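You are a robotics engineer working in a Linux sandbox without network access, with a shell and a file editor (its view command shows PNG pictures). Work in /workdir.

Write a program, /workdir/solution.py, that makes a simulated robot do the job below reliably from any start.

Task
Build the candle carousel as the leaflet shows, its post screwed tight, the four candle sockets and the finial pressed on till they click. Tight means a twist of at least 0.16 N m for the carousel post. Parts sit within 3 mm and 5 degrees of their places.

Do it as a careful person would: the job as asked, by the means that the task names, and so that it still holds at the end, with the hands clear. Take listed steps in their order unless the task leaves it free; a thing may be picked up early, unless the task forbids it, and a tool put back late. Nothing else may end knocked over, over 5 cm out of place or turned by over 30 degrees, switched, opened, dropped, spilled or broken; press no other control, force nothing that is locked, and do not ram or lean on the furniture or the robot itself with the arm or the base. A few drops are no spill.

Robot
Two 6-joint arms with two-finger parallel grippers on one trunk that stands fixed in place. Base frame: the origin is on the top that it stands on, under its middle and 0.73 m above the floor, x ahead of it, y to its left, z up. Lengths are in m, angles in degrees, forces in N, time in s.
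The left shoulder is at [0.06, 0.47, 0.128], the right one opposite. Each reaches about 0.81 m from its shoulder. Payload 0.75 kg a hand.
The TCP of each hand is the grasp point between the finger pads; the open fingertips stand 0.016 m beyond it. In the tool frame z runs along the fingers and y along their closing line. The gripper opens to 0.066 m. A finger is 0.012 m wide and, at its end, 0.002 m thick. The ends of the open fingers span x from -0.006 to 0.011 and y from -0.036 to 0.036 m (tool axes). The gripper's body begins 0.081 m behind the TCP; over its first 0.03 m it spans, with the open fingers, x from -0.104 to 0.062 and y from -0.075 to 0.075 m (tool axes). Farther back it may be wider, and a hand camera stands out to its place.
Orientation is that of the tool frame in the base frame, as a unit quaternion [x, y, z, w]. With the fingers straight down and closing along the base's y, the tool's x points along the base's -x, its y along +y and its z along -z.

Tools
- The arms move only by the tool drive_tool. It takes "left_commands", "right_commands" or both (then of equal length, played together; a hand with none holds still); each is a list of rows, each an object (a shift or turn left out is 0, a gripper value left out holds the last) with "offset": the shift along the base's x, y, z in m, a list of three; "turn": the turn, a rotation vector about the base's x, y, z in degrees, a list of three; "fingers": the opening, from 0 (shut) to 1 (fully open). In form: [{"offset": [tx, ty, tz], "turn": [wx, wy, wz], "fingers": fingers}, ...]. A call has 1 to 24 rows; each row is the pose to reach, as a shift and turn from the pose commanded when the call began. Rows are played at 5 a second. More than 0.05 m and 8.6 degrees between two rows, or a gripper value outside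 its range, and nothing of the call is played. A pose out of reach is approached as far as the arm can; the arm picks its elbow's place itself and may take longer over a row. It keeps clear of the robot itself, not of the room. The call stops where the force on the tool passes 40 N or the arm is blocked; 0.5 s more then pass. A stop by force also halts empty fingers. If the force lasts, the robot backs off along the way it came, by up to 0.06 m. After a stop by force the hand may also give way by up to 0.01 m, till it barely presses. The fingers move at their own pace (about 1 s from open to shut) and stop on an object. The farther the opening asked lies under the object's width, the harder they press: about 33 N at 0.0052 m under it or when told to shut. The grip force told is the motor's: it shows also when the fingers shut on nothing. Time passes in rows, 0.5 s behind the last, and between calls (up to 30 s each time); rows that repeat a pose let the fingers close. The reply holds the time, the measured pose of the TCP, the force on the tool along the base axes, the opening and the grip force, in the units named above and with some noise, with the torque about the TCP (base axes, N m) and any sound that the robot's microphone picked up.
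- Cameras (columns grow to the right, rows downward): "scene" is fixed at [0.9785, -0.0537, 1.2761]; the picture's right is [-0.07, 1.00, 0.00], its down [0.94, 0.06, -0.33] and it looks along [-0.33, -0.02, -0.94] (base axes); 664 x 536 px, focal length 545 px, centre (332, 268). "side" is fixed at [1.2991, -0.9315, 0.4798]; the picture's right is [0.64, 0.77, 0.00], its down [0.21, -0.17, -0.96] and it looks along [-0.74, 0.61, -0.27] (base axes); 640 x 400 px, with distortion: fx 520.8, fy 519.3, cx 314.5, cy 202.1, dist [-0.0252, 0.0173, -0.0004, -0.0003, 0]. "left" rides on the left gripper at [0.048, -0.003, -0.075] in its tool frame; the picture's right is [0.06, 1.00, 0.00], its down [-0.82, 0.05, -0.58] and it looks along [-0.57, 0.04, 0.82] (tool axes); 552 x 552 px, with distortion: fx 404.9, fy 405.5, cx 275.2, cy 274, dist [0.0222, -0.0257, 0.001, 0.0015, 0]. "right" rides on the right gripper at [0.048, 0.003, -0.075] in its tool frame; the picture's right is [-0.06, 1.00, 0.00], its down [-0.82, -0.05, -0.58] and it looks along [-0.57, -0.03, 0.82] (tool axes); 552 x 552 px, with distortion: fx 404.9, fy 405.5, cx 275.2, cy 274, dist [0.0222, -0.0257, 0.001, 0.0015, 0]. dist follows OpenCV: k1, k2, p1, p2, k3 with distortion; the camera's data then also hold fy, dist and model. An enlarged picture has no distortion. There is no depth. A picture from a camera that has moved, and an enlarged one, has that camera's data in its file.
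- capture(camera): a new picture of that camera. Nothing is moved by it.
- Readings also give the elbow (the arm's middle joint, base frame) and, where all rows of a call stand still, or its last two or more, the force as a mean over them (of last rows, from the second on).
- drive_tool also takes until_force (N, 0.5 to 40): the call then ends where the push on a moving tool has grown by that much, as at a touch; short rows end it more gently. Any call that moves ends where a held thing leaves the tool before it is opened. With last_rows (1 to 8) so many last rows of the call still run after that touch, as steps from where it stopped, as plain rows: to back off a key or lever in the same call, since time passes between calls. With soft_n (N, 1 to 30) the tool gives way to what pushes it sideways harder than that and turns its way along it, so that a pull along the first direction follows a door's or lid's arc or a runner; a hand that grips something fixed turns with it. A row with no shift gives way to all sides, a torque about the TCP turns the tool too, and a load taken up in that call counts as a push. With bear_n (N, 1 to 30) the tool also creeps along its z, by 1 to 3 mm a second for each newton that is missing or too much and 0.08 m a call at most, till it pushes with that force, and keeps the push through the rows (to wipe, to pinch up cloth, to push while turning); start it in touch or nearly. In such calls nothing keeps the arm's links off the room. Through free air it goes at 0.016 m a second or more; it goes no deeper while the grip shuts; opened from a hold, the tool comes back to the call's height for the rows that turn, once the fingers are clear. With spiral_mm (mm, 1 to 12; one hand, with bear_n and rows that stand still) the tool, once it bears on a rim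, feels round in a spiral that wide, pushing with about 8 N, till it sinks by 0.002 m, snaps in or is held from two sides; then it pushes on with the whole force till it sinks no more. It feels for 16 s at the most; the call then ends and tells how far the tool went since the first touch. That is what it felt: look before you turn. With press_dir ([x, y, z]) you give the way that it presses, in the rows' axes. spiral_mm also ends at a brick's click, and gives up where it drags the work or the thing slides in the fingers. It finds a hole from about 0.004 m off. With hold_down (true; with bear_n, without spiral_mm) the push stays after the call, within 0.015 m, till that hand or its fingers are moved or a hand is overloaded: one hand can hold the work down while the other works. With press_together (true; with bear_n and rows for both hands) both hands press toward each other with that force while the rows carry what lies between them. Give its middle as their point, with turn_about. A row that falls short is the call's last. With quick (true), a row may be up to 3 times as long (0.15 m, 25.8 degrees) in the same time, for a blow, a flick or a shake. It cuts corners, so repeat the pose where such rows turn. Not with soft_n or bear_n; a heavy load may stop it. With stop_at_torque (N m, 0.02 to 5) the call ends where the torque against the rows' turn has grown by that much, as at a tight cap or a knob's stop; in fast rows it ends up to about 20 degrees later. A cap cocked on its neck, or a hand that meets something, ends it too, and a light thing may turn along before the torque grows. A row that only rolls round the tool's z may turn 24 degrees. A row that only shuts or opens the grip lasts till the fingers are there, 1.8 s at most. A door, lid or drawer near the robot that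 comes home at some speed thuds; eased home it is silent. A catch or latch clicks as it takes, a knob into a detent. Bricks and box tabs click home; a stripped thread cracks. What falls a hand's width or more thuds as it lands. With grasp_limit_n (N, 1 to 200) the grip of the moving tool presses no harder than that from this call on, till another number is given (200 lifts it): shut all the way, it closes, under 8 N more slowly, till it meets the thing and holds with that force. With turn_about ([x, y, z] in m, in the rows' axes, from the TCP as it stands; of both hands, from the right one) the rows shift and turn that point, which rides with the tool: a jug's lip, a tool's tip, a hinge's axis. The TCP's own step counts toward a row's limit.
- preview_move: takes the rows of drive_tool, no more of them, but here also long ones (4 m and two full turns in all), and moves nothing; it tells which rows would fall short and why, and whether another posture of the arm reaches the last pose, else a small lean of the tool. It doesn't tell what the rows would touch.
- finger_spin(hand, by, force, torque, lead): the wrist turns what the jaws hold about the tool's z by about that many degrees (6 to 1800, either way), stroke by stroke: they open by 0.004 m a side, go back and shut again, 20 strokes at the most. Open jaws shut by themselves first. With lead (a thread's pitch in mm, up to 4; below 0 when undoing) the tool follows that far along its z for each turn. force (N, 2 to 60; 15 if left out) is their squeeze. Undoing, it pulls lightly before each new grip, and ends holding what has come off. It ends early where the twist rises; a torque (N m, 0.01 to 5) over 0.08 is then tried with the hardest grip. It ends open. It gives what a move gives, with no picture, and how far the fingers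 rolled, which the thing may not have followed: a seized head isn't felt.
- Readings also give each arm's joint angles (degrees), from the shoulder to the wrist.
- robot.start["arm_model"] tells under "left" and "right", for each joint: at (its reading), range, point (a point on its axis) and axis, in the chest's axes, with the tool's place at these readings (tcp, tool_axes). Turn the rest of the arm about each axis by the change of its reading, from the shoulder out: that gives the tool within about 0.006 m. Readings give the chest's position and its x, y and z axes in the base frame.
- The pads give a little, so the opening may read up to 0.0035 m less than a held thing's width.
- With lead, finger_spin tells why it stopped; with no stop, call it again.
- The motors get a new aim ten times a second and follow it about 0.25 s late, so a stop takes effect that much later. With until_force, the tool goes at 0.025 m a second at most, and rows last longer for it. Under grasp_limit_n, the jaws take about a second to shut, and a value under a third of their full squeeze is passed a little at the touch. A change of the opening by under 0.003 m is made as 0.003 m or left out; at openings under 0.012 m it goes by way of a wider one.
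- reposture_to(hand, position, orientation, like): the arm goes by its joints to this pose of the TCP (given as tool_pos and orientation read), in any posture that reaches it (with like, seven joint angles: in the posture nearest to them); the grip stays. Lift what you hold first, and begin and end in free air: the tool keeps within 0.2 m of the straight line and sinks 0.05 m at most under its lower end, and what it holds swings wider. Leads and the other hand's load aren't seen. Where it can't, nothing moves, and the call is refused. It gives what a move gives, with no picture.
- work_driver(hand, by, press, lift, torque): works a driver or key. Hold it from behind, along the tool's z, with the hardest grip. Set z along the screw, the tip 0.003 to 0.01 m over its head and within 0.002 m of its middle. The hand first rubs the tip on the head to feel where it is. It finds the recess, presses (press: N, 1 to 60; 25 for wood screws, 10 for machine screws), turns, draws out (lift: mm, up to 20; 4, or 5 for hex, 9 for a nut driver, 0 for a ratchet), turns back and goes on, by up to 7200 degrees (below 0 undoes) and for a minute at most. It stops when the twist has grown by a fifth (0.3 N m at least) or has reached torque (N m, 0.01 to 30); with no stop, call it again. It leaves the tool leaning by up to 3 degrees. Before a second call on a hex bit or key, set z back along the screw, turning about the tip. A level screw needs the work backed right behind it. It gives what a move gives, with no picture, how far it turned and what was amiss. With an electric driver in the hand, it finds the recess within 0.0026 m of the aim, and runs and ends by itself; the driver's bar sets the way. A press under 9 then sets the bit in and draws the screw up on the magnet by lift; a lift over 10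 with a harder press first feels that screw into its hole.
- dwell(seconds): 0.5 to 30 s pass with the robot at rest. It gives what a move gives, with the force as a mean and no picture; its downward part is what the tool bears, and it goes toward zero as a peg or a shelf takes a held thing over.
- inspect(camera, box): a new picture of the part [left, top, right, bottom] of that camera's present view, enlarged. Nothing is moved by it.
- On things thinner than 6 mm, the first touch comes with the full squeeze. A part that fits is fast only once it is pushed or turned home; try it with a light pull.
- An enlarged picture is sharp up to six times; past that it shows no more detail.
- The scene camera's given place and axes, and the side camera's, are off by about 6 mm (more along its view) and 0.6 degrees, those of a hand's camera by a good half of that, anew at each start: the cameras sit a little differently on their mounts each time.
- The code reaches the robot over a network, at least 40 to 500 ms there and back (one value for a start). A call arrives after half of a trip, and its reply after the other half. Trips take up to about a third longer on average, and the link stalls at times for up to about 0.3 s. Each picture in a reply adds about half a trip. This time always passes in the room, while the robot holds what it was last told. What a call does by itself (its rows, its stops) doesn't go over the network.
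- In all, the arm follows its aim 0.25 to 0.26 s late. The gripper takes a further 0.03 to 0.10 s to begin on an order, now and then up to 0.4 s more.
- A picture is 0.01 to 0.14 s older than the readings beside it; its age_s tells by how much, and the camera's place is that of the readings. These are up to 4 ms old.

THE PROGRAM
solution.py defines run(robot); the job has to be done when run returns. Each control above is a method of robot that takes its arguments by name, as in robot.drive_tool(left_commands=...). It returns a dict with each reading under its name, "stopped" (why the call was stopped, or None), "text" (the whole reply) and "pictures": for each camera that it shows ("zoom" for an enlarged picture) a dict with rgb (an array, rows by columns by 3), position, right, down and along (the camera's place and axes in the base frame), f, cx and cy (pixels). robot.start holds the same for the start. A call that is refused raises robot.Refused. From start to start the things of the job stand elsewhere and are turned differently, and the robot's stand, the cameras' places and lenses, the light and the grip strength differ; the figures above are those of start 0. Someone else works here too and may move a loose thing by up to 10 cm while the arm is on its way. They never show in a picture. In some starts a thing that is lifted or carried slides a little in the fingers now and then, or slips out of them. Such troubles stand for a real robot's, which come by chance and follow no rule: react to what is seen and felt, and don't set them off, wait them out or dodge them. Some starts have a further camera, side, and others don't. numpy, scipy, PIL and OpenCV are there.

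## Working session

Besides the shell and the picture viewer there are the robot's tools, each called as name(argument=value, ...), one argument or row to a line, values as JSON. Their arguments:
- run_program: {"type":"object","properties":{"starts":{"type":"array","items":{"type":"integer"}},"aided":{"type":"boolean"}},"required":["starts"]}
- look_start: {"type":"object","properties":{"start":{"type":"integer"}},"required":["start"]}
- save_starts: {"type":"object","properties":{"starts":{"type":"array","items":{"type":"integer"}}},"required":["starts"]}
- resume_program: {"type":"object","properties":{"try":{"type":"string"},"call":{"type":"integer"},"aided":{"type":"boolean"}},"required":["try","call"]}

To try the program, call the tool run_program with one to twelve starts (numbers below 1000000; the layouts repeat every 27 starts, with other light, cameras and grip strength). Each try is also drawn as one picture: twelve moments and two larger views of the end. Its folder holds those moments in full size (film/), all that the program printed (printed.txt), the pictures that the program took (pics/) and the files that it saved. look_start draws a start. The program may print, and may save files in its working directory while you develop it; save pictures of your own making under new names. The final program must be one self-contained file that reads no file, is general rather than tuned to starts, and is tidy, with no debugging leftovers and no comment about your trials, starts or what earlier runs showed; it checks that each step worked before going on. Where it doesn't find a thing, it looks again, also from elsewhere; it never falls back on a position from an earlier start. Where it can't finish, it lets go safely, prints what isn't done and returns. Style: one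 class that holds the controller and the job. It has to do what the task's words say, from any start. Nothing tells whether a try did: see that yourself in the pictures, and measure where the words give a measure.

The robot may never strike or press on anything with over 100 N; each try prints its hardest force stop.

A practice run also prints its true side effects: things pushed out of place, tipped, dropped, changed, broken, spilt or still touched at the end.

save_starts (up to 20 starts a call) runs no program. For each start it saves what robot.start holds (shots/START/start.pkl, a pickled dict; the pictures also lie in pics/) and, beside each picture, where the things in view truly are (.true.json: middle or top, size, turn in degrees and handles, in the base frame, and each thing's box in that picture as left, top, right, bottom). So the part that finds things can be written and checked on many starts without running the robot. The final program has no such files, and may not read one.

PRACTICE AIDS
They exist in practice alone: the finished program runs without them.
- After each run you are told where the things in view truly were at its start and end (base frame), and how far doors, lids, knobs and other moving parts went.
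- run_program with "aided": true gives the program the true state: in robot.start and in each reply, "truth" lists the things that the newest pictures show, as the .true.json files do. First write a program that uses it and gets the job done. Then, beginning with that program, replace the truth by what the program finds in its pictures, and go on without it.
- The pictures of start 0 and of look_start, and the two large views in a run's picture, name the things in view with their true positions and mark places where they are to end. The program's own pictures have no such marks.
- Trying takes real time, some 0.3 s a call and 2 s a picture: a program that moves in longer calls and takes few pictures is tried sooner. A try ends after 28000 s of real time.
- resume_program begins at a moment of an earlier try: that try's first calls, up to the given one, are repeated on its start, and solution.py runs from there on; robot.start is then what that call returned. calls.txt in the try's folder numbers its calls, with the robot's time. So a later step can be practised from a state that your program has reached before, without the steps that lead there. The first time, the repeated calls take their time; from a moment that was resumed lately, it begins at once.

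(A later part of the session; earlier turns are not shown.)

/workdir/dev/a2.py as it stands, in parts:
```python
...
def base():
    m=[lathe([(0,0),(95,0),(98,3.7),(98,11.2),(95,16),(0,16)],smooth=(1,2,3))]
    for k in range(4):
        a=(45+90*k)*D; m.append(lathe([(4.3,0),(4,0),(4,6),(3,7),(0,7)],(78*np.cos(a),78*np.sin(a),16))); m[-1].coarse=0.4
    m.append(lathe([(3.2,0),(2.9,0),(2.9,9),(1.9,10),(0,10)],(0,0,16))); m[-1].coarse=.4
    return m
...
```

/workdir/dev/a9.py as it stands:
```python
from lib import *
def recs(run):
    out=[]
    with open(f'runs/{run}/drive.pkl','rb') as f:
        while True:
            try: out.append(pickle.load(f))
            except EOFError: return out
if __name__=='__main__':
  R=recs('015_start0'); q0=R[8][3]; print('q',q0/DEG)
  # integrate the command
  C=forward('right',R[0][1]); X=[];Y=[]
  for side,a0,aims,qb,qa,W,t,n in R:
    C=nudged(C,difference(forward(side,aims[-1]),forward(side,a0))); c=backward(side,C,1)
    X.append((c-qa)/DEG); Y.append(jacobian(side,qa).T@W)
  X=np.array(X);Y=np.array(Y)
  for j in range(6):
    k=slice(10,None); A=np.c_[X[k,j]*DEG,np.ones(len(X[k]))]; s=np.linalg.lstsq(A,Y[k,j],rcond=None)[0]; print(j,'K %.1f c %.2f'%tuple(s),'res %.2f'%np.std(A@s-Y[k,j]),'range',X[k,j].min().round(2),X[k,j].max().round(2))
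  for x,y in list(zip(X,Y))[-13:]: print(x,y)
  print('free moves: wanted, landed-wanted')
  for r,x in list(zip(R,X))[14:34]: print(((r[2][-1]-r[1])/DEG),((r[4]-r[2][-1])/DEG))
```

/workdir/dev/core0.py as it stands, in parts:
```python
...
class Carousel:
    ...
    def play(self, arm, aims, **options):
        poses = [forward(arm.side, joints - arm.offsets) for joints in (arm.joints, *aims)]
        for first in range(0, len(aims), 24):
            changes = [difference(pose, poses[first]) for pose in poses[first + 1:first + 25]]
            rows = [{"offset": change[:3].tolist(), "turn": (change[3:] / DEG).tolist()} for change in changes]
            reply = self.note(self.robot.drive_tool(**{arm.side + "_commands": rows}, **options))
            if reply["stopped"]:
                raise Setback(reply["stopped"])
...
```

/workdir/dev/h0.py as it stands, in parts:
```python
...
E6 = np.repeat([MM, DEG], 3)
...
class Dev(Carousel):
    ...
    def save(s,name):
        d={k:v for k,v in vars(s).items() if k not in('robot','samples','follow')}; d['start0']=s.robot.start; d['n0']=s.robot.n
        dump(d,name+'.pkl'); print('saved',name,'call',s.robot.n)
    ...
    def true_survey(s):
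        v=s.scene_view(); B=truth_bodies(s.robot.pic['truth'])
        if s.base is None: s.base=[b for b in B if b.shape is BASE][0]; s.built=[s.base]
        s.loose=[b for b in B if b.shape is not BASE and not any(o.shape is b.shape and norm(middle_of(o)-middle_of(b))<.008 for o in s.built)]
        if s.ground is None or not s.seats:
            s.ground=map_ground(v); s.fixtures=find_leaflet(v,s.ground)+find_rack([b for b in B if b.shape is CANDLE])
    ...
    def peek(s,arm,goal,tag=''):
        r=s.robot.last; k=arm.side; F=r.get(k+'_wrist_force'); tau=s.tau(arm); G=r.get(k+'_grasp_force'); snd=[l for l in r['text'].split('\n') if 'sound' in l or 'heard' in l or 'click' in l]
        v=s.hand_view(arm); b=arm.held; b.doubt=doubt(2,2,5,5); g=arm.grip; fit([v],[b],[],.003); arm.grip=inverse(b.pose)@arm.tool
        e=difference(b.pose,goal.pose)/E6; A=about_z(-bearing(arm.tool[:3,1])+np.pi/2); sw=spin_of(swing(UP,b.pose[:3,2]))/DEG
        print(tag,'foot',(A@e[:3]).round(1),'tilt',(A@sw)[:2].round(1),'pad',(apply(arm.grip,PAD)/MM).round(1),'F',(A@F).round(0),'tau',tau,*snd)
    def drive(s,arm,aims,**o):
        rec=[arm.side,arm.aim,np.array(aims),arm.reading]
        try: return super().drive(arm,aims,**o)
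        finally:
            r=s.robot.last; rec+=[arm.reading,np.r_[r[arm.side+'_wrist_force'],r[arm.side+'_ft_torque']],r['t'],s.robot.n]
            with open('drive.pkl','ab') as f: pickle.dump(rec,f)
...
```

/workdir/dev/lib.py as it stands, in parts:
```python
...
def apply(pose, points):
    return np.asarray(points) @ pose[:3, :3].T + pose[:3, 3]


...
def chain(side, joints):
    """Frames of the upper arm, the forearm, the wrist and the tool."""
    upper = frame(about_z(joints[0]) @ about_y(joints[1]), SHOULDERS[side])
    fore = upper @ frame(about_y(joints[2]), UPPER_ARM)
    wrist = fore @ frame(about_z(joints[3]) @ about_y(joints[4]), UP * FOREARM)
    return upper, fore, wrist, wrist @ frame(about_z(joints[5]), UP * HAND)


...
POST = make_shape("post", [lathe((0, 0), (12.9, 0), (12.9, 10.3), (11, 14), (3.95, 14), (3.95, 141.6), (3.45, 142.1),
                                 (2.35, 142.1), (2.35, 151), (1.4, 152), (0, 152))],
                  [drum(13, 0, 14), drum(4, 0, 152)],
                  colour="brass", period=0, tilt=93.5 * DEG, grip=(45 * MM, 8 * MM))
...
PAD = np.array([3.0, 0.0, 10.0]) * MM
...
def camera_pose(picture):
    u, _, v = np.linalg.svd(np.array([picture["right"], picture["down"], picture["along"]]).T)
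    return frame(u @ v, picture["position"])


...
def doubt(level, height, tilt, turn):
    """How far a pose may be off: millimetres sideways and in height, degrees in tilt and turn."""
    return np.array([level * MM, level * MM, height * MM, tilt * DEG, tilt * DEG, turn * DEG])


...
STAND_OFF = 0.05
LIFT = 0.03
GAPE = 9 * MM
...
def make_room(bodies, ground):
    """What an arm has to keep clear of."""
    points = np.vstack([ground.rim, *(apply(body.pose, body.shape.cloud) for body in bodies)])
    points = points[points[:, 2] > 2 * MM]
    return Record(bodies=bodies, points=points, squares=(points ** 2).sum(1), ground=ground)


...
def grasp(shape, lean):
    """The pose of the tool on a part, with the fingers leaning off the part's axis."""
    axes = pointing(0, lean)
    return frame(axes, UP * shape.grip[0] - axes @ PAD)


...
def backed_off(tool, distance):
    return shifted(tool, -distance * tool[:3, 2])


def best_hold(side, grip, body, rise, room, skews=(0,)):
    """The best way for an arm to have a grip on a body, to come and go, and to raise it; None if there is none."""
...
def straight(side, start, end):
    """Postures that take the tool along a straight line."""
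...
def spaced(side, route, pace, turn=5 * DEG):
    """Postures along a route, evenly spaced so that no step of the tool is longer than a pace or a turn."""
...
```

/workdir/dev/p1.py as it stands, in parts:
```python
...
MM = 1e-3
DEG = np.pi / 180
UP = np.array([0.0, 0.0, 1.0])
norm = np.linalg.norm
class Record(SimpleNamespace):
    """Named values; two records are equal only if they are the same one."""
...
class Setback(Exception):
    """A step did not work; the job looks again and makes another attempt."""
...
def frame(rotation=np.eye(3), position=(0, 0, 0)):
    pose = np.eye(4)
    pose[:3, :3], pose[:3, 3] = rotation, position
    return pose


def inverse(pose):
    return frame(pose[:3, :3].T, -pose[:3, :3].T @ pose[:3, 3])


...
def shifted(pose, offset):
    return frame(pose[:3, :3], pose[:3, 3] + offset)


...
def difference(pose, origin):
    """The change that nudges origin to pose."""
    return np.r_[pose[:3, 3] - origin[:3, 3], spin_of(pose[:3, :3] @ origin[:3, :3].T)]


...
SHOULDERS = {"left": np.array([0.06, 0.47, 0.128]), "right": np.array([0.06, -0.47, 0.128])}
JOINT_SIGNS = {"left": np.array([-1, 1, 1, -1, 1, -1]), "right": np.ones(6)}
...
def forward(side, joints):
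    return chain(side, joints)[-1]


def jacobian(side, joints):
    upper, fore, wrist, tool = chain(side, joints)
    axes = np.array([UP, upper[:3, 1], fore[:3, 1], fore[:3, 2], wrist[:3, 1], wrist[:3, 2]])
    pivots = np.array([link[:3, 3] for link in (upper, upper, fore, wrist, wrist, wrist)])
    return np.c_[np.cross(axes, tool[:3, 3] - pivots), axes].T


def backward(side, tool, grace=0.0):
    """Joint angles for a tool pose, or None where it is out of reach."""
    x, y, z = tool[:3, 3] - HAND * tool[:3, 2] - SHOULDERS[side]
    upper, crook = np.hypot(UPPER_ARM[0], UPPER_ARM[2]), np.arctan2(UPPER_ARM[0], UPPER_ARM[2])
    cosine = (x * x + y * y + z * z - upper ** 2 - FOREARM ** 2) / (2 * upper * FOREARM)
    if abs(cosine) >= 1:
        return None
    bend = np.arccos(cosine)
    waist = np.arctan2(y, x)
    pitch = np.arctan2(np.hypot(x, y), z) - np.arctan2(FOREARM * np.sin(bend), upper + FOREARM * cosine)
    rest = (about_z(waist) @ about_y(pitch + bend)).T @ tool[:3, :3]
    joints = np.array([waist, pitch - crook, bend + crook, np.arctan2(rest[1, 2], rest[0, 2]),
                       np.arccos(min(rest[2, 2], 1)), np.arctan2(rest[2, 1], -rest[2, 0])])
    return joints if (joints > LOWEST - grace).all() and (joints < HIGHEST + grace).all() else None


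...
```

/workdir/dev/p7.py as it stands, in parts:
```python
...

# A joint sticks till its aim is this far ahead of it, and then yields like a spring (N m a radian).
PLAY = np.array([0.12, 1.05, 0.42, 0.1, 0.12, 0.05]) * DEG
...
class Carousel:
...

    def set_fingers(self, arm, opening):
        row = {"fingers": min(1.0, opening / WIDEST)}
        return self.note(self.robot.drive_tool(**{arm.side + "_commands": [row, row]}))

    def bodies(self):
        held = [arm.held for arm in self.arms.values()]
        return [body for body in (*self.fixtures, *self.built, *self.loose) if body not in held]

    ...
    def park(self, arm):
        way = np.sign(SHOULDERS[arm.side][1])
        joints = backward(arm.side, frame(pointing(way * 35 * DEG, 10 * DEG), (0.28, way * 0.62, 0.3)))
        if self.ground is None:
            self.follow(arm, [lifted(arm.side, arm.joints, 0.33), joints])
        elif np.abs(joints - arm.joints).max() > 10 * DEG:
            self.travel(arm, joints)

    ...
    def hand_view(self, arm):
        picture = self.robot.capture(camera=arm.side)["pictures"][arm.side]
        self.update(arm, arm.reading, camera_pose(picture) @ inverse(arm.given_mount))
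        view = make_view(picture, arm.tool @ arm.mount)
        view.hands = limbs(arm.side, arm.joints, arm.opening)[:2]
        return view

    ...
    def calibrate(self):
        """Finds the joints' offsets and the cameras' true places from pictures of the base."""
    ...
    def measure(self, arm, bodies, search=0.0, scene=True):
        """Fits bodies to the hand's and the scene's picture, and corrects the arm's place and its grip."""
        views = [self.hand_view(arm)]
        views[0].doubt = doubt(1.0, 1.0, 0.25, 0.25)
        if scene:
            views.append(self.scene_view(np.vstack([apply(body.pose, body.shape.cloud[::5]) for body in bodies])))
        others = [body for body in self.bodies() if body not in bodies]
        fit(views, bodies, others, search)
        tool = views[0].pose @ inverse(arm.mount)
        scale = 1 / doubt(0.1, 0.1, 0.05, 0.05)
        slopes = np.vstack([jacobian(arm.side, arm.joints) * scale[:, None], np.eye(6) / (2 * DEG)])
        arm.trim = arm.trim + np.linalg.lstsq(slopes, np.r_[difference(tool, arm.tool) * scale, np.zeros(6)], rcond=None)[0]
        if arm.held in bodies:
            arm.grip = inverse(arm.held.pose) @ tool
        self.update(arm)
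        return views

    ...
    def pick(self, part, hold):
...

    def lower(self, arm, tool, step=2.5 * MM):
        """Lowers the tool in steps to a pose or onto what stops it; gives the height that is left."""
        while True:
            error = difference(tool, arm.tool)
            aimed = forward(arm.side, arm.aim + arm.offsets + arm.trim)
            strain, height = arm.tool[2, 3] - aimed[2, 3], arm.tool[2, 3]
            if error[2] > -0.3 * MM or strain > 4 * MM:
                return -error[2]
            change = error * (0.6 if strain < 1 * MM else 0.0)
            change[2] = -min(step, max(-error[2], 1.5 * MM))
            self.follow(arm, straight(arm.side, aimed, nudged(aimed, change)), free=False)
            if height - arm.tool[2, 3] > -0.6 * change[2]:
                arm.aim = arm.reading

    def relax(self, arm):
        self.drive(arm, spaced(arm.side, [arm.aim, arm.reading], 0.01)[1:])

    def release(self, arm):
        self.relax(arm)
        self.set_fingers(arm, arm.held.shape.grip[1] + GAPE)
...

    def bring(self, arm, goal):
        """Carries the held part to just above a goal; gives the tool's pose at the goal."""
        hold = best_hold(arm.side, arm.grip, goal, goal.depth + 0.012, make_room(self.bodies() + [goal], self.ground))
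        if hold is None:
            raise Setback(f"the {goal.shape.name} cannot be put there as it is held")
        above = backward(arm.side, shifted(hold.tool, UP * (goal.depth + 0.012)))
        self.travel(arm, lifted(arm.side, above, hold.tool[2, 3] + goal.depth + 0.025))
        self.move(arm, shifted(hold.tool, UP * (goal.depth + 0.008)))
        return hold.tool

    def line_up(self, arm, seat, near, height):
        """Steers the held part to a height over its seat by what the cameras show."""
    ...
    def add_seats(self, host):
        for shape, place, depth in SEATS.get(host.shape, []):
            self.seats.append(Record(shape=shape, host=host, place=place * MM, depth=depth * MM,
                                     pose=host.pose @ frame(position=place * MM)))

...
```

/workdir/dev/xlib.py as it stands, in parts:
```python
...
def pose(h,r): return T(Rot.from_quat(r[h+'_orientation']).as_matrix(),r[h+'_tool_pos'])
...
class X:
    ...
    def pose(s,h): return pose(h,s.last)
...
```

```bash
cd /workdir/dev; python - <<'E'
s=open('p7.py').read()
a=s.index('# A joint sticks'); b=s.index('    def set_fingers')
s=s[:a]+'''# A joint sticks till its command is this far ahead of it, and yields to a load like a spring (N m a radian).
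PLAY = np.array([0.14, 1.25, 0.5, 0.12, 0.15, 0.1]) * DEG
STIFFNESS = np.array([120, 190, 220, 65, 60, 14.4])
SCATTER = doubt(0.5, 0.5, 0.13, 0.13)


class Carousel:
    """Drives the two arms and builds the carousel."""

    def __init__(self, robot):
        self.robot = robot
        self.arms = {side: Record(side=side, offsets=np.zeros(6), trim=np.zeros(6), held=None,
                                  sag=np.zeros(6), play=PLAY.copy(),
                                  lag_doubt=np.array([np.diag([play, play / 4]) ** 2 for play in PLAY]))
                     for side in SHOULDERS}
        self.note(robot.start)
        for side, arm in self.arms.items():
            arm.command = arm.reading
            arm.given_mount = arm.mount = inverse(arm.tool) @ camera_pose(robot.start["pictures"][side])
        self.eye = camera_pose(robot.start["pictures"]["scene"])
        self.base, self.ground, self.calibrated = None, None, False
        self.fixtures, self.loose, self.built, self.seats = [], [], [], []

    # ------------------------------------------------------------------------ moving

    def update(self, arm):
        """Works out where an arm and its load truly are."""
        arm.joints = arm.reading + arm.offsets + arm.trim
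        arm.tool = forward(arm.side, arm.joints)
        if arm.held:
            arm.held.pose = arm.tool @ inverse(arm.grip)

    def note(self, reply):
        """Takes in the readings of a reply; the tool's pose refines the coarser joint angles."""
        for side, arm in self.arms.items():
            joints = np.delete(reply[side + "_joint angles"], 2) * DEG * JOINT_SIGNS[side]
            tool = frame(Rotation.from_quat(reply[side + "_orientation"]).as_matrix(), reply[side + "_tool_pos"])
            arm.reading = joints + joint_change(side, joints, tool, 0.3 * DEG)
            arm.opening = reply[side + "_gripper_width"]
            self.update(arm)
        return reply

    def drive(self, arm, commands):
        """Plays a list of joint commands as rows; gives the replies' text."""
        poses, text = [forward(arm.side, arm.command)], ""
        for start, end in zip([arm.command, *commands], commands):
            poses += [forward(arm.side, joints) for joints in spaced(arm.side, [start, end], 0.045, 8 * DEG)[1:]]
        for first in range(0, len(poses) - 1, 24):
            changes = [difference(pose, poses[first]) for pose in poses[first + 1:first + 25]]
            rows = [{"offset": change[:3].tolist(), "turn": (change[3:] / DEG).tolist()} for change in changes]
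            reply = self.note(self.robot.drive_tool(**{arm.side + "_commands": rows}))
            text += reply["text"]
            if reply["stopped"]:
                arm.command = arm.reading
                raise Setback(f"the {arm.side} arm was stopped: {reply['stopped']}")
        arm.command = commands[-1]
        return text

    def follow(self, arm, postures, pace=0.03, push=0.0, free=True):
        """Leads the joints through postures with their play taken up, pushing down with so many newtons."""
        path = spaced(arm.side, [arm.reading, *(joints - arm.offsets - arm.trim for joints in postures)], pace)
        force = -push * UP
        strain = jacobian(arm.side, arm.joints).T @ np.r_[force, np.cross(arm.tool[:3, :3] @ PAD, force)] / STIFFNESS
        ways = np.clip((np.diff(path, axis=0) + (strain if len(path) == 2 else 0)) / (0.04 * DEG), -1, 1)
        aims = path + arm.sag + strain
        commands = [*(aims + np.vstack([ways[0], ways]) * arm.play)]
        text = self.drive(arm, commands + [commands[-1], aims[-1]])
        if free and not push:
            self.learn_lag(arm, path, ways[-1])
        return text

    def learn_lag(self, arm, path, ways):
        """Corrects the sag and the play of each joint by how far it ended from its aim (a Kalman filter)."""
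        span = np.abs(np.diff(path, axis=0)).sum(0).max()
        arm.lag_doubt += np.diag([0.02 * span + 0.02 * DEG, 0.003 * span + 0.01 * DEG]) ** 2
        scatter = np.linalg.inv(jacobian(arm.side, arm.joints)) ** 2 @ SCATTER ** 2
        for j in np.flatnonzero(np.abs(ways) == 1):
            slope = np.array([1, ways[j]])
            gain = arm.lag_doubt[j] @ slope / (slope @ arm.lag_doubt[j] @ slope + scatter[j])
            arm.lag_doubt[j] -= np.outer(gain, slope @ arm.lag_doubt[j])
            miss = np.clip(path[-1, j] - arm.reading[j], -2 * DEG, 2 * DEG)
            arm.sag[j] += gain[0] * miss
            arm.play[j] = np.clip(arm.play[j] + gain[1] * miss, 0.3 * PLAY[j], 2 * PLAY[j])

    def move(self, arm, tool, tolerance=2 * MM, pace=0.012):
        """Takes the tool along a straight line to a pose, and corrects it till it is within a tolerance."""
        for _ in range(6):
            if norm(difference(tool, arm.tool) * [1, 1, 0.6, 0.04, 0.04, 0.04]) < tolerance:
                break
            self.follow(arm, straight(arm.side, arm.tool, tool), pace)

'''+s[b:]
s=s.replace("        self.update(arm, arm.reading, camera_pose(picture) @ inverse(arm.given_mount))\n","")
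a=s.index("        scale = 1 / doubt(0.1"); b=s.index("        if arm.held in bodies")
s=s[:a]+"        arm.trim = arm.trim + joint_change(arm.side, arm.joints, tool, 2 * DEG)\n"+s[b:]
a=s.index("    def lower("); b=s.index("    def bring(")
s=s[:a]+'''    def lower(self, arm, tool, step=2.5 * MM):
        """Lowers the tool in steps along a line to a pose or onto what stops it; gives the height that is left."""
        stalls = 0
        while stalls < 2 and (left := arm.tool[2, 3] - tool[2, 3]) > 0.3 * MM:
            drop = min(step, max(left, 1.5 * MM))
            self.follow(arm, straight(arm.side, arm.tool, shifted(tool, UP * (left - drop))), push=1.5 * stalls, free=False)
            stalls = stalls + 1 if tool[2, 3] + left - arm.tool[2, 3] < 0.3 * drop else 0
        return arm.tool[2, 3] - tool[2, 3]

    def relax(self, arm):
        self.drive(arm, [arm.reading + arm.sag])

    def release(self, arm):
        self.relax(arm)
        self.set_fingers(arm, arm.held.shape.grip[1] + GAPE)
        arm.held = None
        self.move(arm, backed_off(arm.tool, STAND_OFF), 5 * MM, 0.006)

'''+s[b:]
open('p7.py','w').write(s)
s=open('p1.py').read()
s=s.replace('''def backward(side''','''def joint_change(side, joints, tool, spread):
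    """The small change of joint angles, of about a spread at most, that brings the tool to a pose."""
    scale = np.repeat([1 / (0.05 * MM), 1 / (0.04 * DEG)], 3)
    slopes = np.vstack([jacobian(side, joints) * scale[:, None], np.eye(6) / spread])
    misfit = np.r_[difference(tool, forward(side, joints)) * scale, np.zeros(6)]
    return np.linalg.lstsq(slopes, misfit, rcond=None)[0]


def backward(side''')
open('p1.py','w').write(s)
s=open('h0.py').read()
s=s.replace("rec=[arm.side,arm.aim,np.array(aims),arm.reading]","rec=[arm.side,arm.command,np.array(aims),arm.reading]").replace("r['t'],s.robot.n]","r['t'],s.robot.n,arm.sag.copy(),arm.play.copy()]")
s=s.replace("'tau',tau,*snd)","'lag',((arm.command-arm.reading-arm.sag)/DEG).round(1),*snd)")
open('h0.py','w').write(s)
E
cat > e9.py <<'E'
def run(robot):
    c=Dev(robot); t=time.time()
    for arm in c.arms.values(): c.park(arm)
    c.true_survey(); B=c.base.pose; e0=c.eye
    c.calibrate(); print('base',difference(c.base.pose,B)/E6)
    for arm in c.arms.values(): c.park(arm); print(arm.sag/DEG,arm.play/DEG)
    c.true_survey(); c.add_seats(c.base); c.save('s0')
    part=[b for b in c.loose if b.shape is POST][0]; seat=[s for s in c.seats if s.shape is POST][0]
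    hold=best_hold('right',grasp(POST,45*DEG),part,LIFT,make_room(c.bodies(),c.ground)); print(hold.slack)
    arm=c.pick(part,hold); near=c.bring(arm,seat); tool=c.line_up(arm,seat,near,seat.depth+.003); c.peek(arm,seat,'lined'); c.save('s1'); print(arm.sag/DEG,arm.play/DEG,arm.joints/DEG)
    f0=c.follow
    def f(*a,**k):
        r=f0(*a,**k); c.peek(arm,seat,'low'); return r
    c.follow=f; left=c.lower(arm,tool); del c.follow; c.save('s2')
E
./mk e9.py
```

```text
(no output)
```

run_program(
  starts=[0],
  aided=true,
)

```text
start 0: the program ran to its end; ended at 204 s after 88 calls; force stops 0; side effects: cc post is still touched; picture: runs/016_start0/film.png
truly, at the start (base frame, m): carousel base middle [0.464, 0.068, 0.013], turned -160.0 degrees; carousel candle middle [0.65, -0.318, 0.04], turned 94.0 degrees; carousel candle middle [0.606, -0.321, 0.04], turned 94.0 degrees; carousel candle middle [0.562, -0.324, 0.04], turned 94.0 degrees; carousel candle middle [0.518, -0.328, 0.04], turned 94.0 degrees; carousel turntable middle [0.636, 0.344, 0.066], turned 160.0 degrees; choir figure middle [0.479, -0.292, 0.031], turned -136.0 degrees; choir figure middle [0.402, -0.257, 0.031], turned -53.0 degrees; choir figure middle [0.589, -0.202, 0.031], turned 136.0 degrees; carousel fan wheel middle [0.378, 0.449, 0.023], turned 43.0 degrees; carousel post middle [0.412, -0.17, 0.086], turned 94.0 degrees; candle socket middle [0.542, -0.277, 0.023], turned 105.0 degrees; candle socket middle [0.641, -0.185, 0.023], turned -88.0 degrees; candle socket middle [0.491, -0.096, 0.013], turned -1.0 degrees; candle socket middle [0.516, -0.178, 0.023], turned 62.0 degrees; carousel finial middle [0.642, 0.475, 0.008], turned 36.0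 degrees
truly, at the end (base frame, m): carousel base middle [0.464, 0.068, 0.013], turned -160.0 degrees; carousel candle middle [0.65, -0.318, 0.04], turned 94.0 degrees; carousel candle middle [0.606, -0.321, 0.04], turned 94.0 degrees; carousel candle middle [0.562, -0.324, 0.04], turned 94.0 degrees; carousel candle middle [0.518, -0.327, 0.04], turned 94.0 degrees; carousel turntable middle [0.636, 0.344, 0.066], turned 160.0 degrees; choir figure middle [0.479, -0.291, 0.031], turned -136.0 degrees; choir figure middle [0.402, -0.257, 0.031], turned -53.0 degrees; choir figure middle [0.589, -0.202, 0.031], turned 136.0 degrees; carousel fan wheel middle [0.378, 0.449, 0.023], turned 43.0 degrees; carousel post middle [0.464, 0.068, 0.096], turned -7.0 degrees; candle socket middle [0.542, -0.277, 0.023], turned 105.0 degrees; candle socket middle [0.641, -0.185, 0.023], turned -88.0 degrees; candle socket middle [0.491, -0.096, 0.013], turned -1.0 degrees; candle socket middle [0.516, -0.178, 0.023], turned 62.0 degrees; carousel finial middle [0.642, 0.475, 0.008], turned 36.0 degrees
base [-0.83 -0.91 -0.    0.   -0.   -0.01]
[-0.56 -0.3   0.61  0.59 -0.74 -0.37] [0.08 0.79 0.69 0.24 0.3  0.2 ]
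[-0.53  0.18  0.4   0.67 -0.01 -0.76] [0.28 1.09 0.58 0.24 0.04 0.03]
saved s0 call 53
0.004
m1 tool [ 0.   0.  -0.3 -0.  -0.  -0. ] post [-0.1 -0.2  0.3 -0.4 -0.3  0. ] 0.93
m2 tool [-0.1 -0.   0.2  0.   0.   0. ] post [ 0.1  0.  -0.2 -0.1 -0.5  0. ] 0.96
m3 tool [ 0.  -0.2 -0.1 -0.  -0.   0. ] post [-0.   0.5  0.1  0.4  0.2  0. ] 0.91
m4 tool [-0.3 -0.4  0.5  0.3 -0.  -0. ] post [-0.1 -0.1  0.5  0.7 -0.4 -0. ] 0.73 base [ 0. -0.  0.  0.  0. -0.] 0.85
m5 tool [ 0.   0.2 -0.1  0.1  0.1  0. ] post [-0.1  0.1 -0.   0.   0.1 -0. ] 0.81 base [ 0.  0.  0.  0. -0. -0.] 0.86
lined foot [ 0.1 -0.2 12.5] tilt [0.2 0.1] pad [ 0.1  0.5 44.9] F [ 2.  0. -1.] lag [-0.1  0.  -0.1  0.5  0.1 -0.6]
saved s1 call 78
[-0.21 -1.24 -0.84  1.45  0.44 -1.45] [0.16 1.47 0.37 0.04 0.17 0.03] [52.75 40.87 66.5   2.49 28.51 -2.81]
low foot [0.2 0.2 9.7] tilt [0.2 0.2] pad [ 0.2  0.5 44.9] F [ 5.  0. -0.] lag [-0.  -0.1  0.1  0.  -0.1 -0.1]
low foot [-0.6  0.1  7.2] tilt [0.2 0.6] pad [-0.1  0.5 45. ] F [-0.  1. -1.] lag [ 0.1  0.   0.  -0.3 -0.3  0.4]
low foot [-0.7  0.8  4. ] tilt [0.3 0.4] pad [-0.2  0.5 45.2] F [ 3. -1. -3.] lag [ 0.   0.  -0.  -0.4 -0.4  0.5]
low foot [-0.4  0.9  4. ] tilt [ 0.2 -0. ] pad [ 0.1  0.5 45. ] F [-4. -0. -3.] lag [-0.1  0.3 -0.1  0.3 -0.3 -0.1]
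low foot [-0.3  0.8  4. ] tilt [0.2 0.4] pad [-0.3  0.5 45.1] F [-1.  1. -1.] lag [ 0.   0.6 -0.  -0.4  0.1  0.7]
saved s2 call 88
```

```bash
cd /workdir/dev; cat > a10.py <<'E'
from a9 import *
import sys
def grav(side,q):
    up,fo,wr,to=chain(side,q); J=lambda p,k:np.r_[[np.dot(np.cross(p-pv,[0,0,-9.81]),ax) if j<=k else 0 for j,(ax,pv) in enumerate(zip([UP,up[:3,1],fo[:3,1],fo[:3,2],wr[:3,1],wr[:3,2]],[up[:3,3]]*2+[fo[:3,3]]+[wr[:3,3]]*3))]]
    return .8*J(apply(up,[.02,0,.2]),1)+.75*J(apply(fo,[0,0,.17]),2)+.9*J(apply(to,[-.01,0,-.11]),5)
R=recs(sys.argv[1])
for side in SHOULDERS:
    D=[]
    for r in R:
        if r[0]!=side or len(r[2])<4: continue
        c=r[2]; kick=c[-2]; w=np.sign(c[-2]-c[-1]); ok=np.abs(c[-2]-c[-1])>.9*r[9]; moved=(r[4]-r[3])
        D.append((r[4],kick-r[4],w,ok&((np.abs(moved)>.15*DEG)),r[7]))
    if side=='right': D=[d for d in D if d[4]<83]
    Q=np.array([d[0] for d in D]); Y=np.array([d[1] for d in D])/DEG; W=np.array([d[2] for d in D]); OK=np.array([d[3] for d in D]); G=np.array([grav(side,q) for q in Q]); Ji=np.array([np.linalg.inv(jacobian(side,q)) for q in Q])
    sig=np.sqrt(Ji**2@SCATTER**2)/DEG
    for mode in range(4):
        def res(x):
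            p=W*x[:6]+x[6:12]+(mode>0)*G*x[12:18]+(mode>1)*(Ji@(x[18:24]*E6))/DEG+(mode>2)*W*np.abs(G)*x[24:30]
            return np.r_[((Y-p)/sig)[OK],x*.1]
        f=least_squares(res,np.zeros(30),loss='soft_l1'); r=np.zeros(Y.shape); r[OK]=f.fun[:-30]
        print(side,len(D),mode,'rms/sig',np.sqrt((r**2).sum(0)/OK.sum(0)),'P',f.x[:6],'c',f.x[6:12],*(['g',f.x[12:18]] if mode else []),*(['X',f.x[18:24]] if mode>1 else []),*(['Pg',f.x[24:30]] if mode>2 else []))
    print('G',G.min(0),G.max(0),'sig',sig.mean(0))
E
python a10.py 016_start0
```

```text
left 11 0 rms/sig [5.93 4.12 3.26 6.61 3.72 4.87] P [0.14 0.66 0.74 0.85 0.25 0.23] c [-0.39 -0.57  0.35  0.2  -0.7  -0.14]
left 11 1 rms/sig [5.93 2.56 1.4  6.02 3.36 4.71] P [0.14 1.15 0.24 0.64 0.34 0.2 ] c [ -0.39   1.   -13.65  -0.07  -0.87  -0.52] g [ -0.    -0.27   3.57   1.72   1.16 -12.93]
left 11 2 rms/sig [4.19 1.37 1.62 6.   3.83 4.95] P [0.24 0.95 0.17 0.59 0.12 0.22] c [ -0.13   0.66 -11.8    0.23  -0.84  -1.01] g [ -0.    -0.25   3.09   1.31   2.04 -12.54] X [-0.71 -2.36 -1.84 -0.13  0.28 -0.76]
left 11 3 rms/sig [3.94 1.89 1.5  5.83 1.77 2.23] P [0.31 1.08 5.92 3.75 1.56 0.34] c [  0.09   1.18 -13.54  -0.44  -0.03  -0.39] g [-0.   -0.39  3.77  3.36  3.45  4.35] X [ 6.92 -5.67  2.95 -0.76 -2.31 -0.71] Pg [  0.    -0.01  -1.57  -7.88  -6.4  -16.74]
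G [ 0.    2.35  3.59 -0.45 -0.13 -0.06] [0.   8.51 4.12 0.51 0.28 0.05] sig [0.11 0.16 0.25 0.16 0.21 0.21]
right 26 0 rms/sig [3.63 5.19 3.11 6.09 3.87 2.94] P [0.39 1.44 0.49 0.62 0.15 0.03] c [-0.01 -1.17 -0.07  0.22 -0.02 -0.56]
right 26 1 rms/sig [3.63 3.11 3.16 4.53 3.8  2.4 ] P [0.39 1.5  0.39 0.27 0.08 0.1 ] c [-0.01  0.81  3.37  0.66 -0.22 -0.56] g [ -0.    -0.23  -0.89   2.19   0.83 -10.43]
right 26 2 rms/sig [2.86 3.45 2.56 3.41 3.48 1.49] P [ 0.3   1.52  0.53  0.15  0.15 -0.1 ] c [0.06 0.15 6.09 0.32 0.35 0.33] g [-0.   -0.21 -1.67  1.78  1.67 -7.95] X [ 0.62  0.65 -4.3   0.25 -0.25  0.62]
right 26 3 rms/sig [2.79 2.69 2.48 3.33 3.55 1.51] P [ 0.28  0.51 -0.27  0.18 -0.01 -0.11] c [-0.01  0.68  5.6   0.26  0.38  0.35] g [-0.   -0.28 -1.56  1.8   1.7  -7.35] X [ 0.19  1.49 -4.68  0.31 -0.23  0.69] Pg [-0.    0.12  0.2  -0.09  0.34 -0.71]
G [ 0.    2.45  3.33 -0.64 -0.41 -0.06] [0.   9.41 4.39 0.29 0.63 0.07] sig [0.08 0.15 0.26 0.22 0.23 0.26]
```

```bash
cd /workdir/dev; cat > a11.py <<'E'
from a9 import *
import sys
R=recs(sys.argv[1])
for r in R:
    if r[0]!='right': continue
    c=r[2]; F=lambda q:forward('right',q)
    print(r[7],len(c),'move',(difference(F(r[4]),F(r[3]))/E6).round(0),'cmd-meas',(difference(F(c[-1]),F(r[4]))/E6).round(1),'q',((c[-1]-r[4])/DEG).round(1)[:3],np.sign(c[-2]-c[-1])[:3].astype(int))
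E
python a11.py 016_start0
```

```text
2 15 move [-64.  78. 100.  -6. -11. -35.] cmd-meas [ 0.8  0.8 -2.9  0.6 -0.3  0.4] q [-0.3 -0.   0.6] [ 1 -1  1]
30 27 move [ -4. 605. -67. -12.  -6.  72.] cmd-meas [-0.4 -2.2  8.2  1.7  0.2 -0.1] q [-0.3 -1.5  0.8] [ 1  1 -1]
32 17 move [ 51.  48. -64.  36.  13. -58.] cmd-meas [ 0.2  0.2 10.6  2.5 -0.4  0.6] q [-0.4 -1.8  1.5] [-1  1  1]
35 30 move [ 162. -196.   -4.   33.   11.   53.] cmd-meas [-0.2 -0.2  9.7  1.2 -1.   0.9] q [-0.1 -0.4 -0.9] [0 1 1]
37 20 move [ 53. -52. -13.  17. -65.  48.] cmd-meas [-0.8  0.1 10.9 -0.3 -1.4  0.2] q [ 0.2 -1.1 -0.4] [-1 -1 -1]
39 18 move [ 27.  75.  12.  12. -53.  44.] cmd-meas [-0.6  0.4 11.2  0.1 -1.9 -0.6] q [ 0.2 -1.9  1.4] [ 1  1 -1]
41 7 move [-69. -26.  50.  -3. -16.  -8.] cmd-meas [-2.5 -1.5 10.7  0.4 -2.2 -0.9] q [ 0.4 -2.1  1.4] [ 1 -1  1]
44 43 move [-153.  -31.  -44.   25.  125. -107.] cmd-meas [ 0.9  1.1  3.6  1.2 -0.8  0.7] q [-0.3  0.1 -0.2] [0 1 1]
46 6 move [-15.  37. -20.   5.   6.  -9.] cmd-meas [ 0.9  0.8  3.5  1.7 -0.7  0.4] q [-0.5  0.1  0.3] [1 1 1]
49 31 move [ -2.  22.  64. -61. -83.  80.] cmd-meas [-0.2 -0.3  5.9  0.7 -0.5 -0.3] q [ 0.1 -0.6 -0.2] [ 1  1 -1]
52 32 move [ -48. -476.   91.   39.   21. -132.] cmd-meas [-0.2 -0.8 -4.   0.9  0.3  0.3] q [-0.7  0.4  0.4] [-1 -1 -1]
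56 42 move [ 170.  426. -212.  -47.   28. -162.] cmd-meas [ 1.9  0.3  5.2  0.1 -2.1  0.3] q [ 0.2 -1.1  0.2] [ 1  1 -1]
58 6 move [-19.   9. -21.  -2.  -2.   1.] cmd-meas [ 3.8  2.1 12.4  0.6 -2.8  0.1] q [ 0.2 -1.7 -0.3] [ 1 -1  1]
59 4 move [ 2.  3.  8.  1. -1. -0.] cmd-meas [ 1.9  0.4  9.   0.2 -2.   0.3] q [ 0.2 -1.4 -0. ] [ 1 -1 -1]
61 7 move [-14.   6. -16.  -0.  -0.  -0.] cmd-meas [ 2.1  0.6  8.7  0.2 -2.1  0.4] q [ 0.2 -1.4 -0. ] [ 1 -1  1]
62 4 move [-0.  0. -0. -0.  0.  0.] cmd-meas [ 2.   0.4  8.8  0.2 -2.1  0.5] q [ 0.2 -1.4 -0.1] [ 1 -1  1]
64 9 move [ 1. -0. 29. -0.  0.  0.] cmd-meas [ 0.7  0.8 10.   0.6 -2.2  0.4] q [ 0.2 -1.7  0.4] [ 0 -1 -1]
67 30 move [  41.  234.   14.    1.    0. -101.] cmd-meas [ 3.   0.8 16.3  1.6 -0.6  0.3] q [-0.4 -1.  -0.6] [-1  1  1]
68 5 move [  1.   1. -21.   0.   1.  -0.] cmd-meas [-0.1  2.6 18.1  1.4 -0.5  0.6] q [-0.1 -1.2 -0.7] [-1  1  1]
69 4 move [ 1. -2. -0. -0.  0. -0.] cmd-meas [ 1.   2.2 19.5  1.4 -0.7  0.5] q [-0.1 -1.3 -0.7] [-1 -1 -1]
72 4 move [ 0. -1. -6. -1.  0.  0.] cmd-meas [ 1.5  4.  21.2  1.7 -0.7  0.2] q [-0.1 -1.1 -1.3] [-1  1 -1]
73 4 move [-1.  1. -0. -0.  0. -1.] cmd-meas [ 3.   2.8 21.9  1.9 -0.9  0.5] q [-0.3 -1.3 -1. ] [ 1  1 -1]
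74 4 move [ 2.  1.  4.  1. -0.  0.] cmd-meas [ 2.   1.3 18.7  1.4 -0.7  0.3] q [-0.2 -1.3 -0.6] [-1 -1 -1]
75 4 move [ 0. -2. -1. -0. -0. -0.] cmd-meas [ 1.8  2.6 20.1  1.6 -0.6  0.6] q [-0.3 -1.2 -1. ] [-1 -1  1]
79 4 move [-0.  0. -3.  0.  0.  0.] cmd-meas [ 1.9  2.3 20.1  1.6 -0.8  0.5] q [-0.2 -1.3 -0.7] [-1  1  1]
81 4 move [-0. -1. -2. -0.  0.  0.] cmd-meas [ 2.3  2.9 19.7  1.7 -0.9  0.2] q [-0.2 -1.2 -0.8] [-1  1  1]
83 4 move [-1.  0. -3. -0.  0.  0.] cmd-meas [ 3.1  3.  20.3  1.8 -0.9  0.1] q [-0.2 -1.2 -0.9] [1 1 1]
85 4 move [ 0.  0. -0.  0. -0. -0.] cmd-meas [ 3.2  2.6 17.4  1.7 -0.6  0.3] q [-0.3 -0.9 -0.9] [1 1 1]
87 4 move [ 0. -0.  0.  0.  0.  0.] cmd-meas [ 2.2  1.7 12.   1.  -0.2  0.1] q [-0.2 -0.6 -0.8] [-1  1  1]
```

```bash
cd /workdir/dev; cat > a10.py <<'E'
from a9 import *
import sys
def loads(side,q):
    up,fo,wr,to=chain(side,q); ax=np.array([UP,up[:3,1],fo[:3,1],fo[:3,2],wr[:3,1],wr[:3,2]]); m=lambda v,k:np.where(np.arange(6)<=k,ax@np.cross(v,-UP),0)
    return np.array([m(up[:3,2],1),m(up[:3,0],1),m(fo[:3,2],2),m(to[:3,2],5),m(to[:3,0],5)]).T
data={}
for run in sys.argv[1:]:
  R=recs(run)
  for side in SHOULDERS:
    D=[]
    for r in R:
        if r[0]!=side or len(r[2])<4: continue
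        c=r[2]; kick=c[-2]; w=np.sign(c[-2]-c[-1]); ok=np.abs(c[-2]-c[-1])>.9*r[9]; moved=(r[4]-r[3])
        D.append((r[4],kick-r[4],w,ok&((np.abs(moved)>.15*DEG)),r[7]))
    D=[d for d in D if d[4]<83 or side=='left']
    Q=np.array([d[0] for d in D]); Y=np.array([d[1] for d in D])/DEG; W=np.array([d[2] for d in D]); OK=np.array([d[3] for d in D]); G=np.array([loads(side,q) for q in Q]); Ji=np.array([np.linalg.inv(jacobian(side,q)) for q in Q])
    Rt=np.array([forward(side,q)[:3,:3] for q in Q]); sig=np.sqrt(Ji**2@SCATTER**2)/DEG
    def pred(x,mode):
        X=np.c_[np.tile(x[6:9]*MM,(len(Q),1)),Rt@(x[9:12]*DEG)]
        g=np.einsum('njk,jk->nj',G,x[12:42].reshape(6,5))
        return W*x[:6]+np.einsum('nij,nj->ni',Ji,X)/DEG+g+(mode>0)*x[42:48]+(mode>1)*W*np.abs(g)*x[48:54]
    for mode in range(3):
        f=least_squares(lambda x:np.r_[((Y-pred(x,mode))/sig)[OK],x*.3],np.zeros(54),loss='soft_l1'); r=np.zeros(Y.shape); r[OK]=f.fun[:-54]; x=f.x
        print(side,len(D),mode,'rms/sig',np.sqrt((r**2).sum(0)/OK.sum(0)).round(1),'P',x[:6],'X',x[6:12].round(1),*(['c',x[42:48]] if mode else []),*(['Pg',x[48:]] if mode>1 else []))
        if mode<1: print('   g',*x[12:42].reshape(6,5)[1:].round(1))
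    if side=='right': print(np.c_[[d[4] for d in D],(Y-pred(x,2))*OK].round(1).T)
E
python a10.py 016_start0
```

```text
left 11 0 rms/sig [0.9 1.2 1.2 0.7 1.  0.6] P [0.11 1.33 0.72 0.13 0.21 0.12] X [ 0.1  0.2 -6.6 -0.8  0.9  0.1]
   g [-0.9 -2.3  1.2  1.1 -0.2] [-0.   0.  -0.4 -0.3 -0. ] [ 0.  -0.   0.  -0.5 -0. ] [ 0.  -0.   0.  -0.   0.2] [ 0.  0.  0.  0. -0.]
left 11 1 rms/sig [0.8 1.1 1.1 0.7 0.9 0.6] P [0.12 1.23 0.68 0.14 0.2  0.13] X [ 0.4  0.5 -6.4 -0.8  1.   0. ] c [-0.08  1.65 -0.84 -0.02 -0.09  0.01]
left 11 2 rms/sig [0.8 0.8 1.1 0.6 0.9 0.6] P [ 0.12  0.67 -0.47 -0.08  0.46  0.18] X [-0.   0.2 -6.  -0.8  0.9  0. ] c [-0.01 -0.01 -1.69 -0.01 -0.12  0.02] Pg [ 0.    0.76  0.81  1.29 -1.85 -0.89]
right 26 0 rms/sig [0.5 1.2 0.8 0.8 0.8 0.9] P [ 0.18  1.34  0.51  0.15  0.17 -0.01] X [ 0.2 -0.  -6.6 -0.6  0.8 -0. ]
   g [-1.9 -2.7  1.6 -0.2 -0.1] [-0.   0.  -0.2  0.1  0.3] [-0.  -0.   0.  -0.4 -0.1] [-0.  -0.  -0.  -0.4 -0.2] [0.  0.  0.  0.  0.1]
right 26 1 rms/sig [0.5 1.1 0.8 0.8 0.8 0.9] P [ 0.18  1.34  0.49  0.15  0.16 -0.  ] X [ 0.4 -0.2 -6.4 -0.5  0.8 -0. ] c [ 0.03  0.64  1.52  0.05 -0.06 -0.02]
right 26 2 rms/sig [0.5 0.8 0.9 0.8 0.8 0.8] P [ 0.18  0.67  0.55  0.08  0.2  -0.02] X [ 0.4 -0.4 -5.9 -0.5  0.8 -0. ] c [ 0.06  0.14 -0.27  0.03 -0.12 -0.01] Pg [ 0.    0.4  -0.57  0.38 -0.27  1.04]
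[[ 2.  30.  32.  35.  37.  39.  41.  44.  46.  49.  52.  56.  58.  59.  61.  62.  64.  67.  68.  69.  72.  73.  74.  75.  79.  81. ]
 [ 0.1 -0.   0.  -0.   0.  -0.1 -0.1  0.   0.  -0.  -0.2  0.   0.  -0.   0.   0.  -0.  -0.   0.  -0.   0.  -0.   0.   0.   0.   0. ]
 [-0.2 -0.1  0.1 -0.1  0.2  0.2 -0.   0.   0.1 -0.1  0.2  0.   0.   0.1 -0.   0.  -0.3  0.2 -0.1  0.   0.1 -0.1  0.   0.  -0.1  0. ]
 [ 0.1  0.2 -0.1 -0.1  0.2 -0.   0.6 -0.   0.3 -0.  -0.1 -0.2 -0.2 -0.1 -0.2 -0.   0.3 -0.1 -0.1  0.  -0.1  0.   0.4 -0.2  0.  -0. ]
 [ 0.  -0.1  0.  -0.  -0.   0.   0.  -0.1  0.6  0.1  0.2 -0.1  0.1 -0.1 -0.  -0.   0.1  0.3  0.2 -0.1 -0.5  0.2 -0.4  0.5 -0.1 -0.4]
 [-0.   0.   0.1  0.2  0.   0.1 -0.2 -0.1 -0.2 -0.   0.2 -0.3 -0.1  0.3  0.3  0.  -0.2 -0.2  0.3  0.   0.3 -0.1 -0.   0.2 -0.1 -0.3]
 [ 0.1  0.2 -0.1  0.   0.1 -0.  -0.2  0.2 -0.2 -0.  -0.2 -0.2  0.1  0.1 -0.1  0.  -0.1 -0.2 -0.1  0.   0.8 -0.2  0.3 -0.4 -0.1  0.5]]
```

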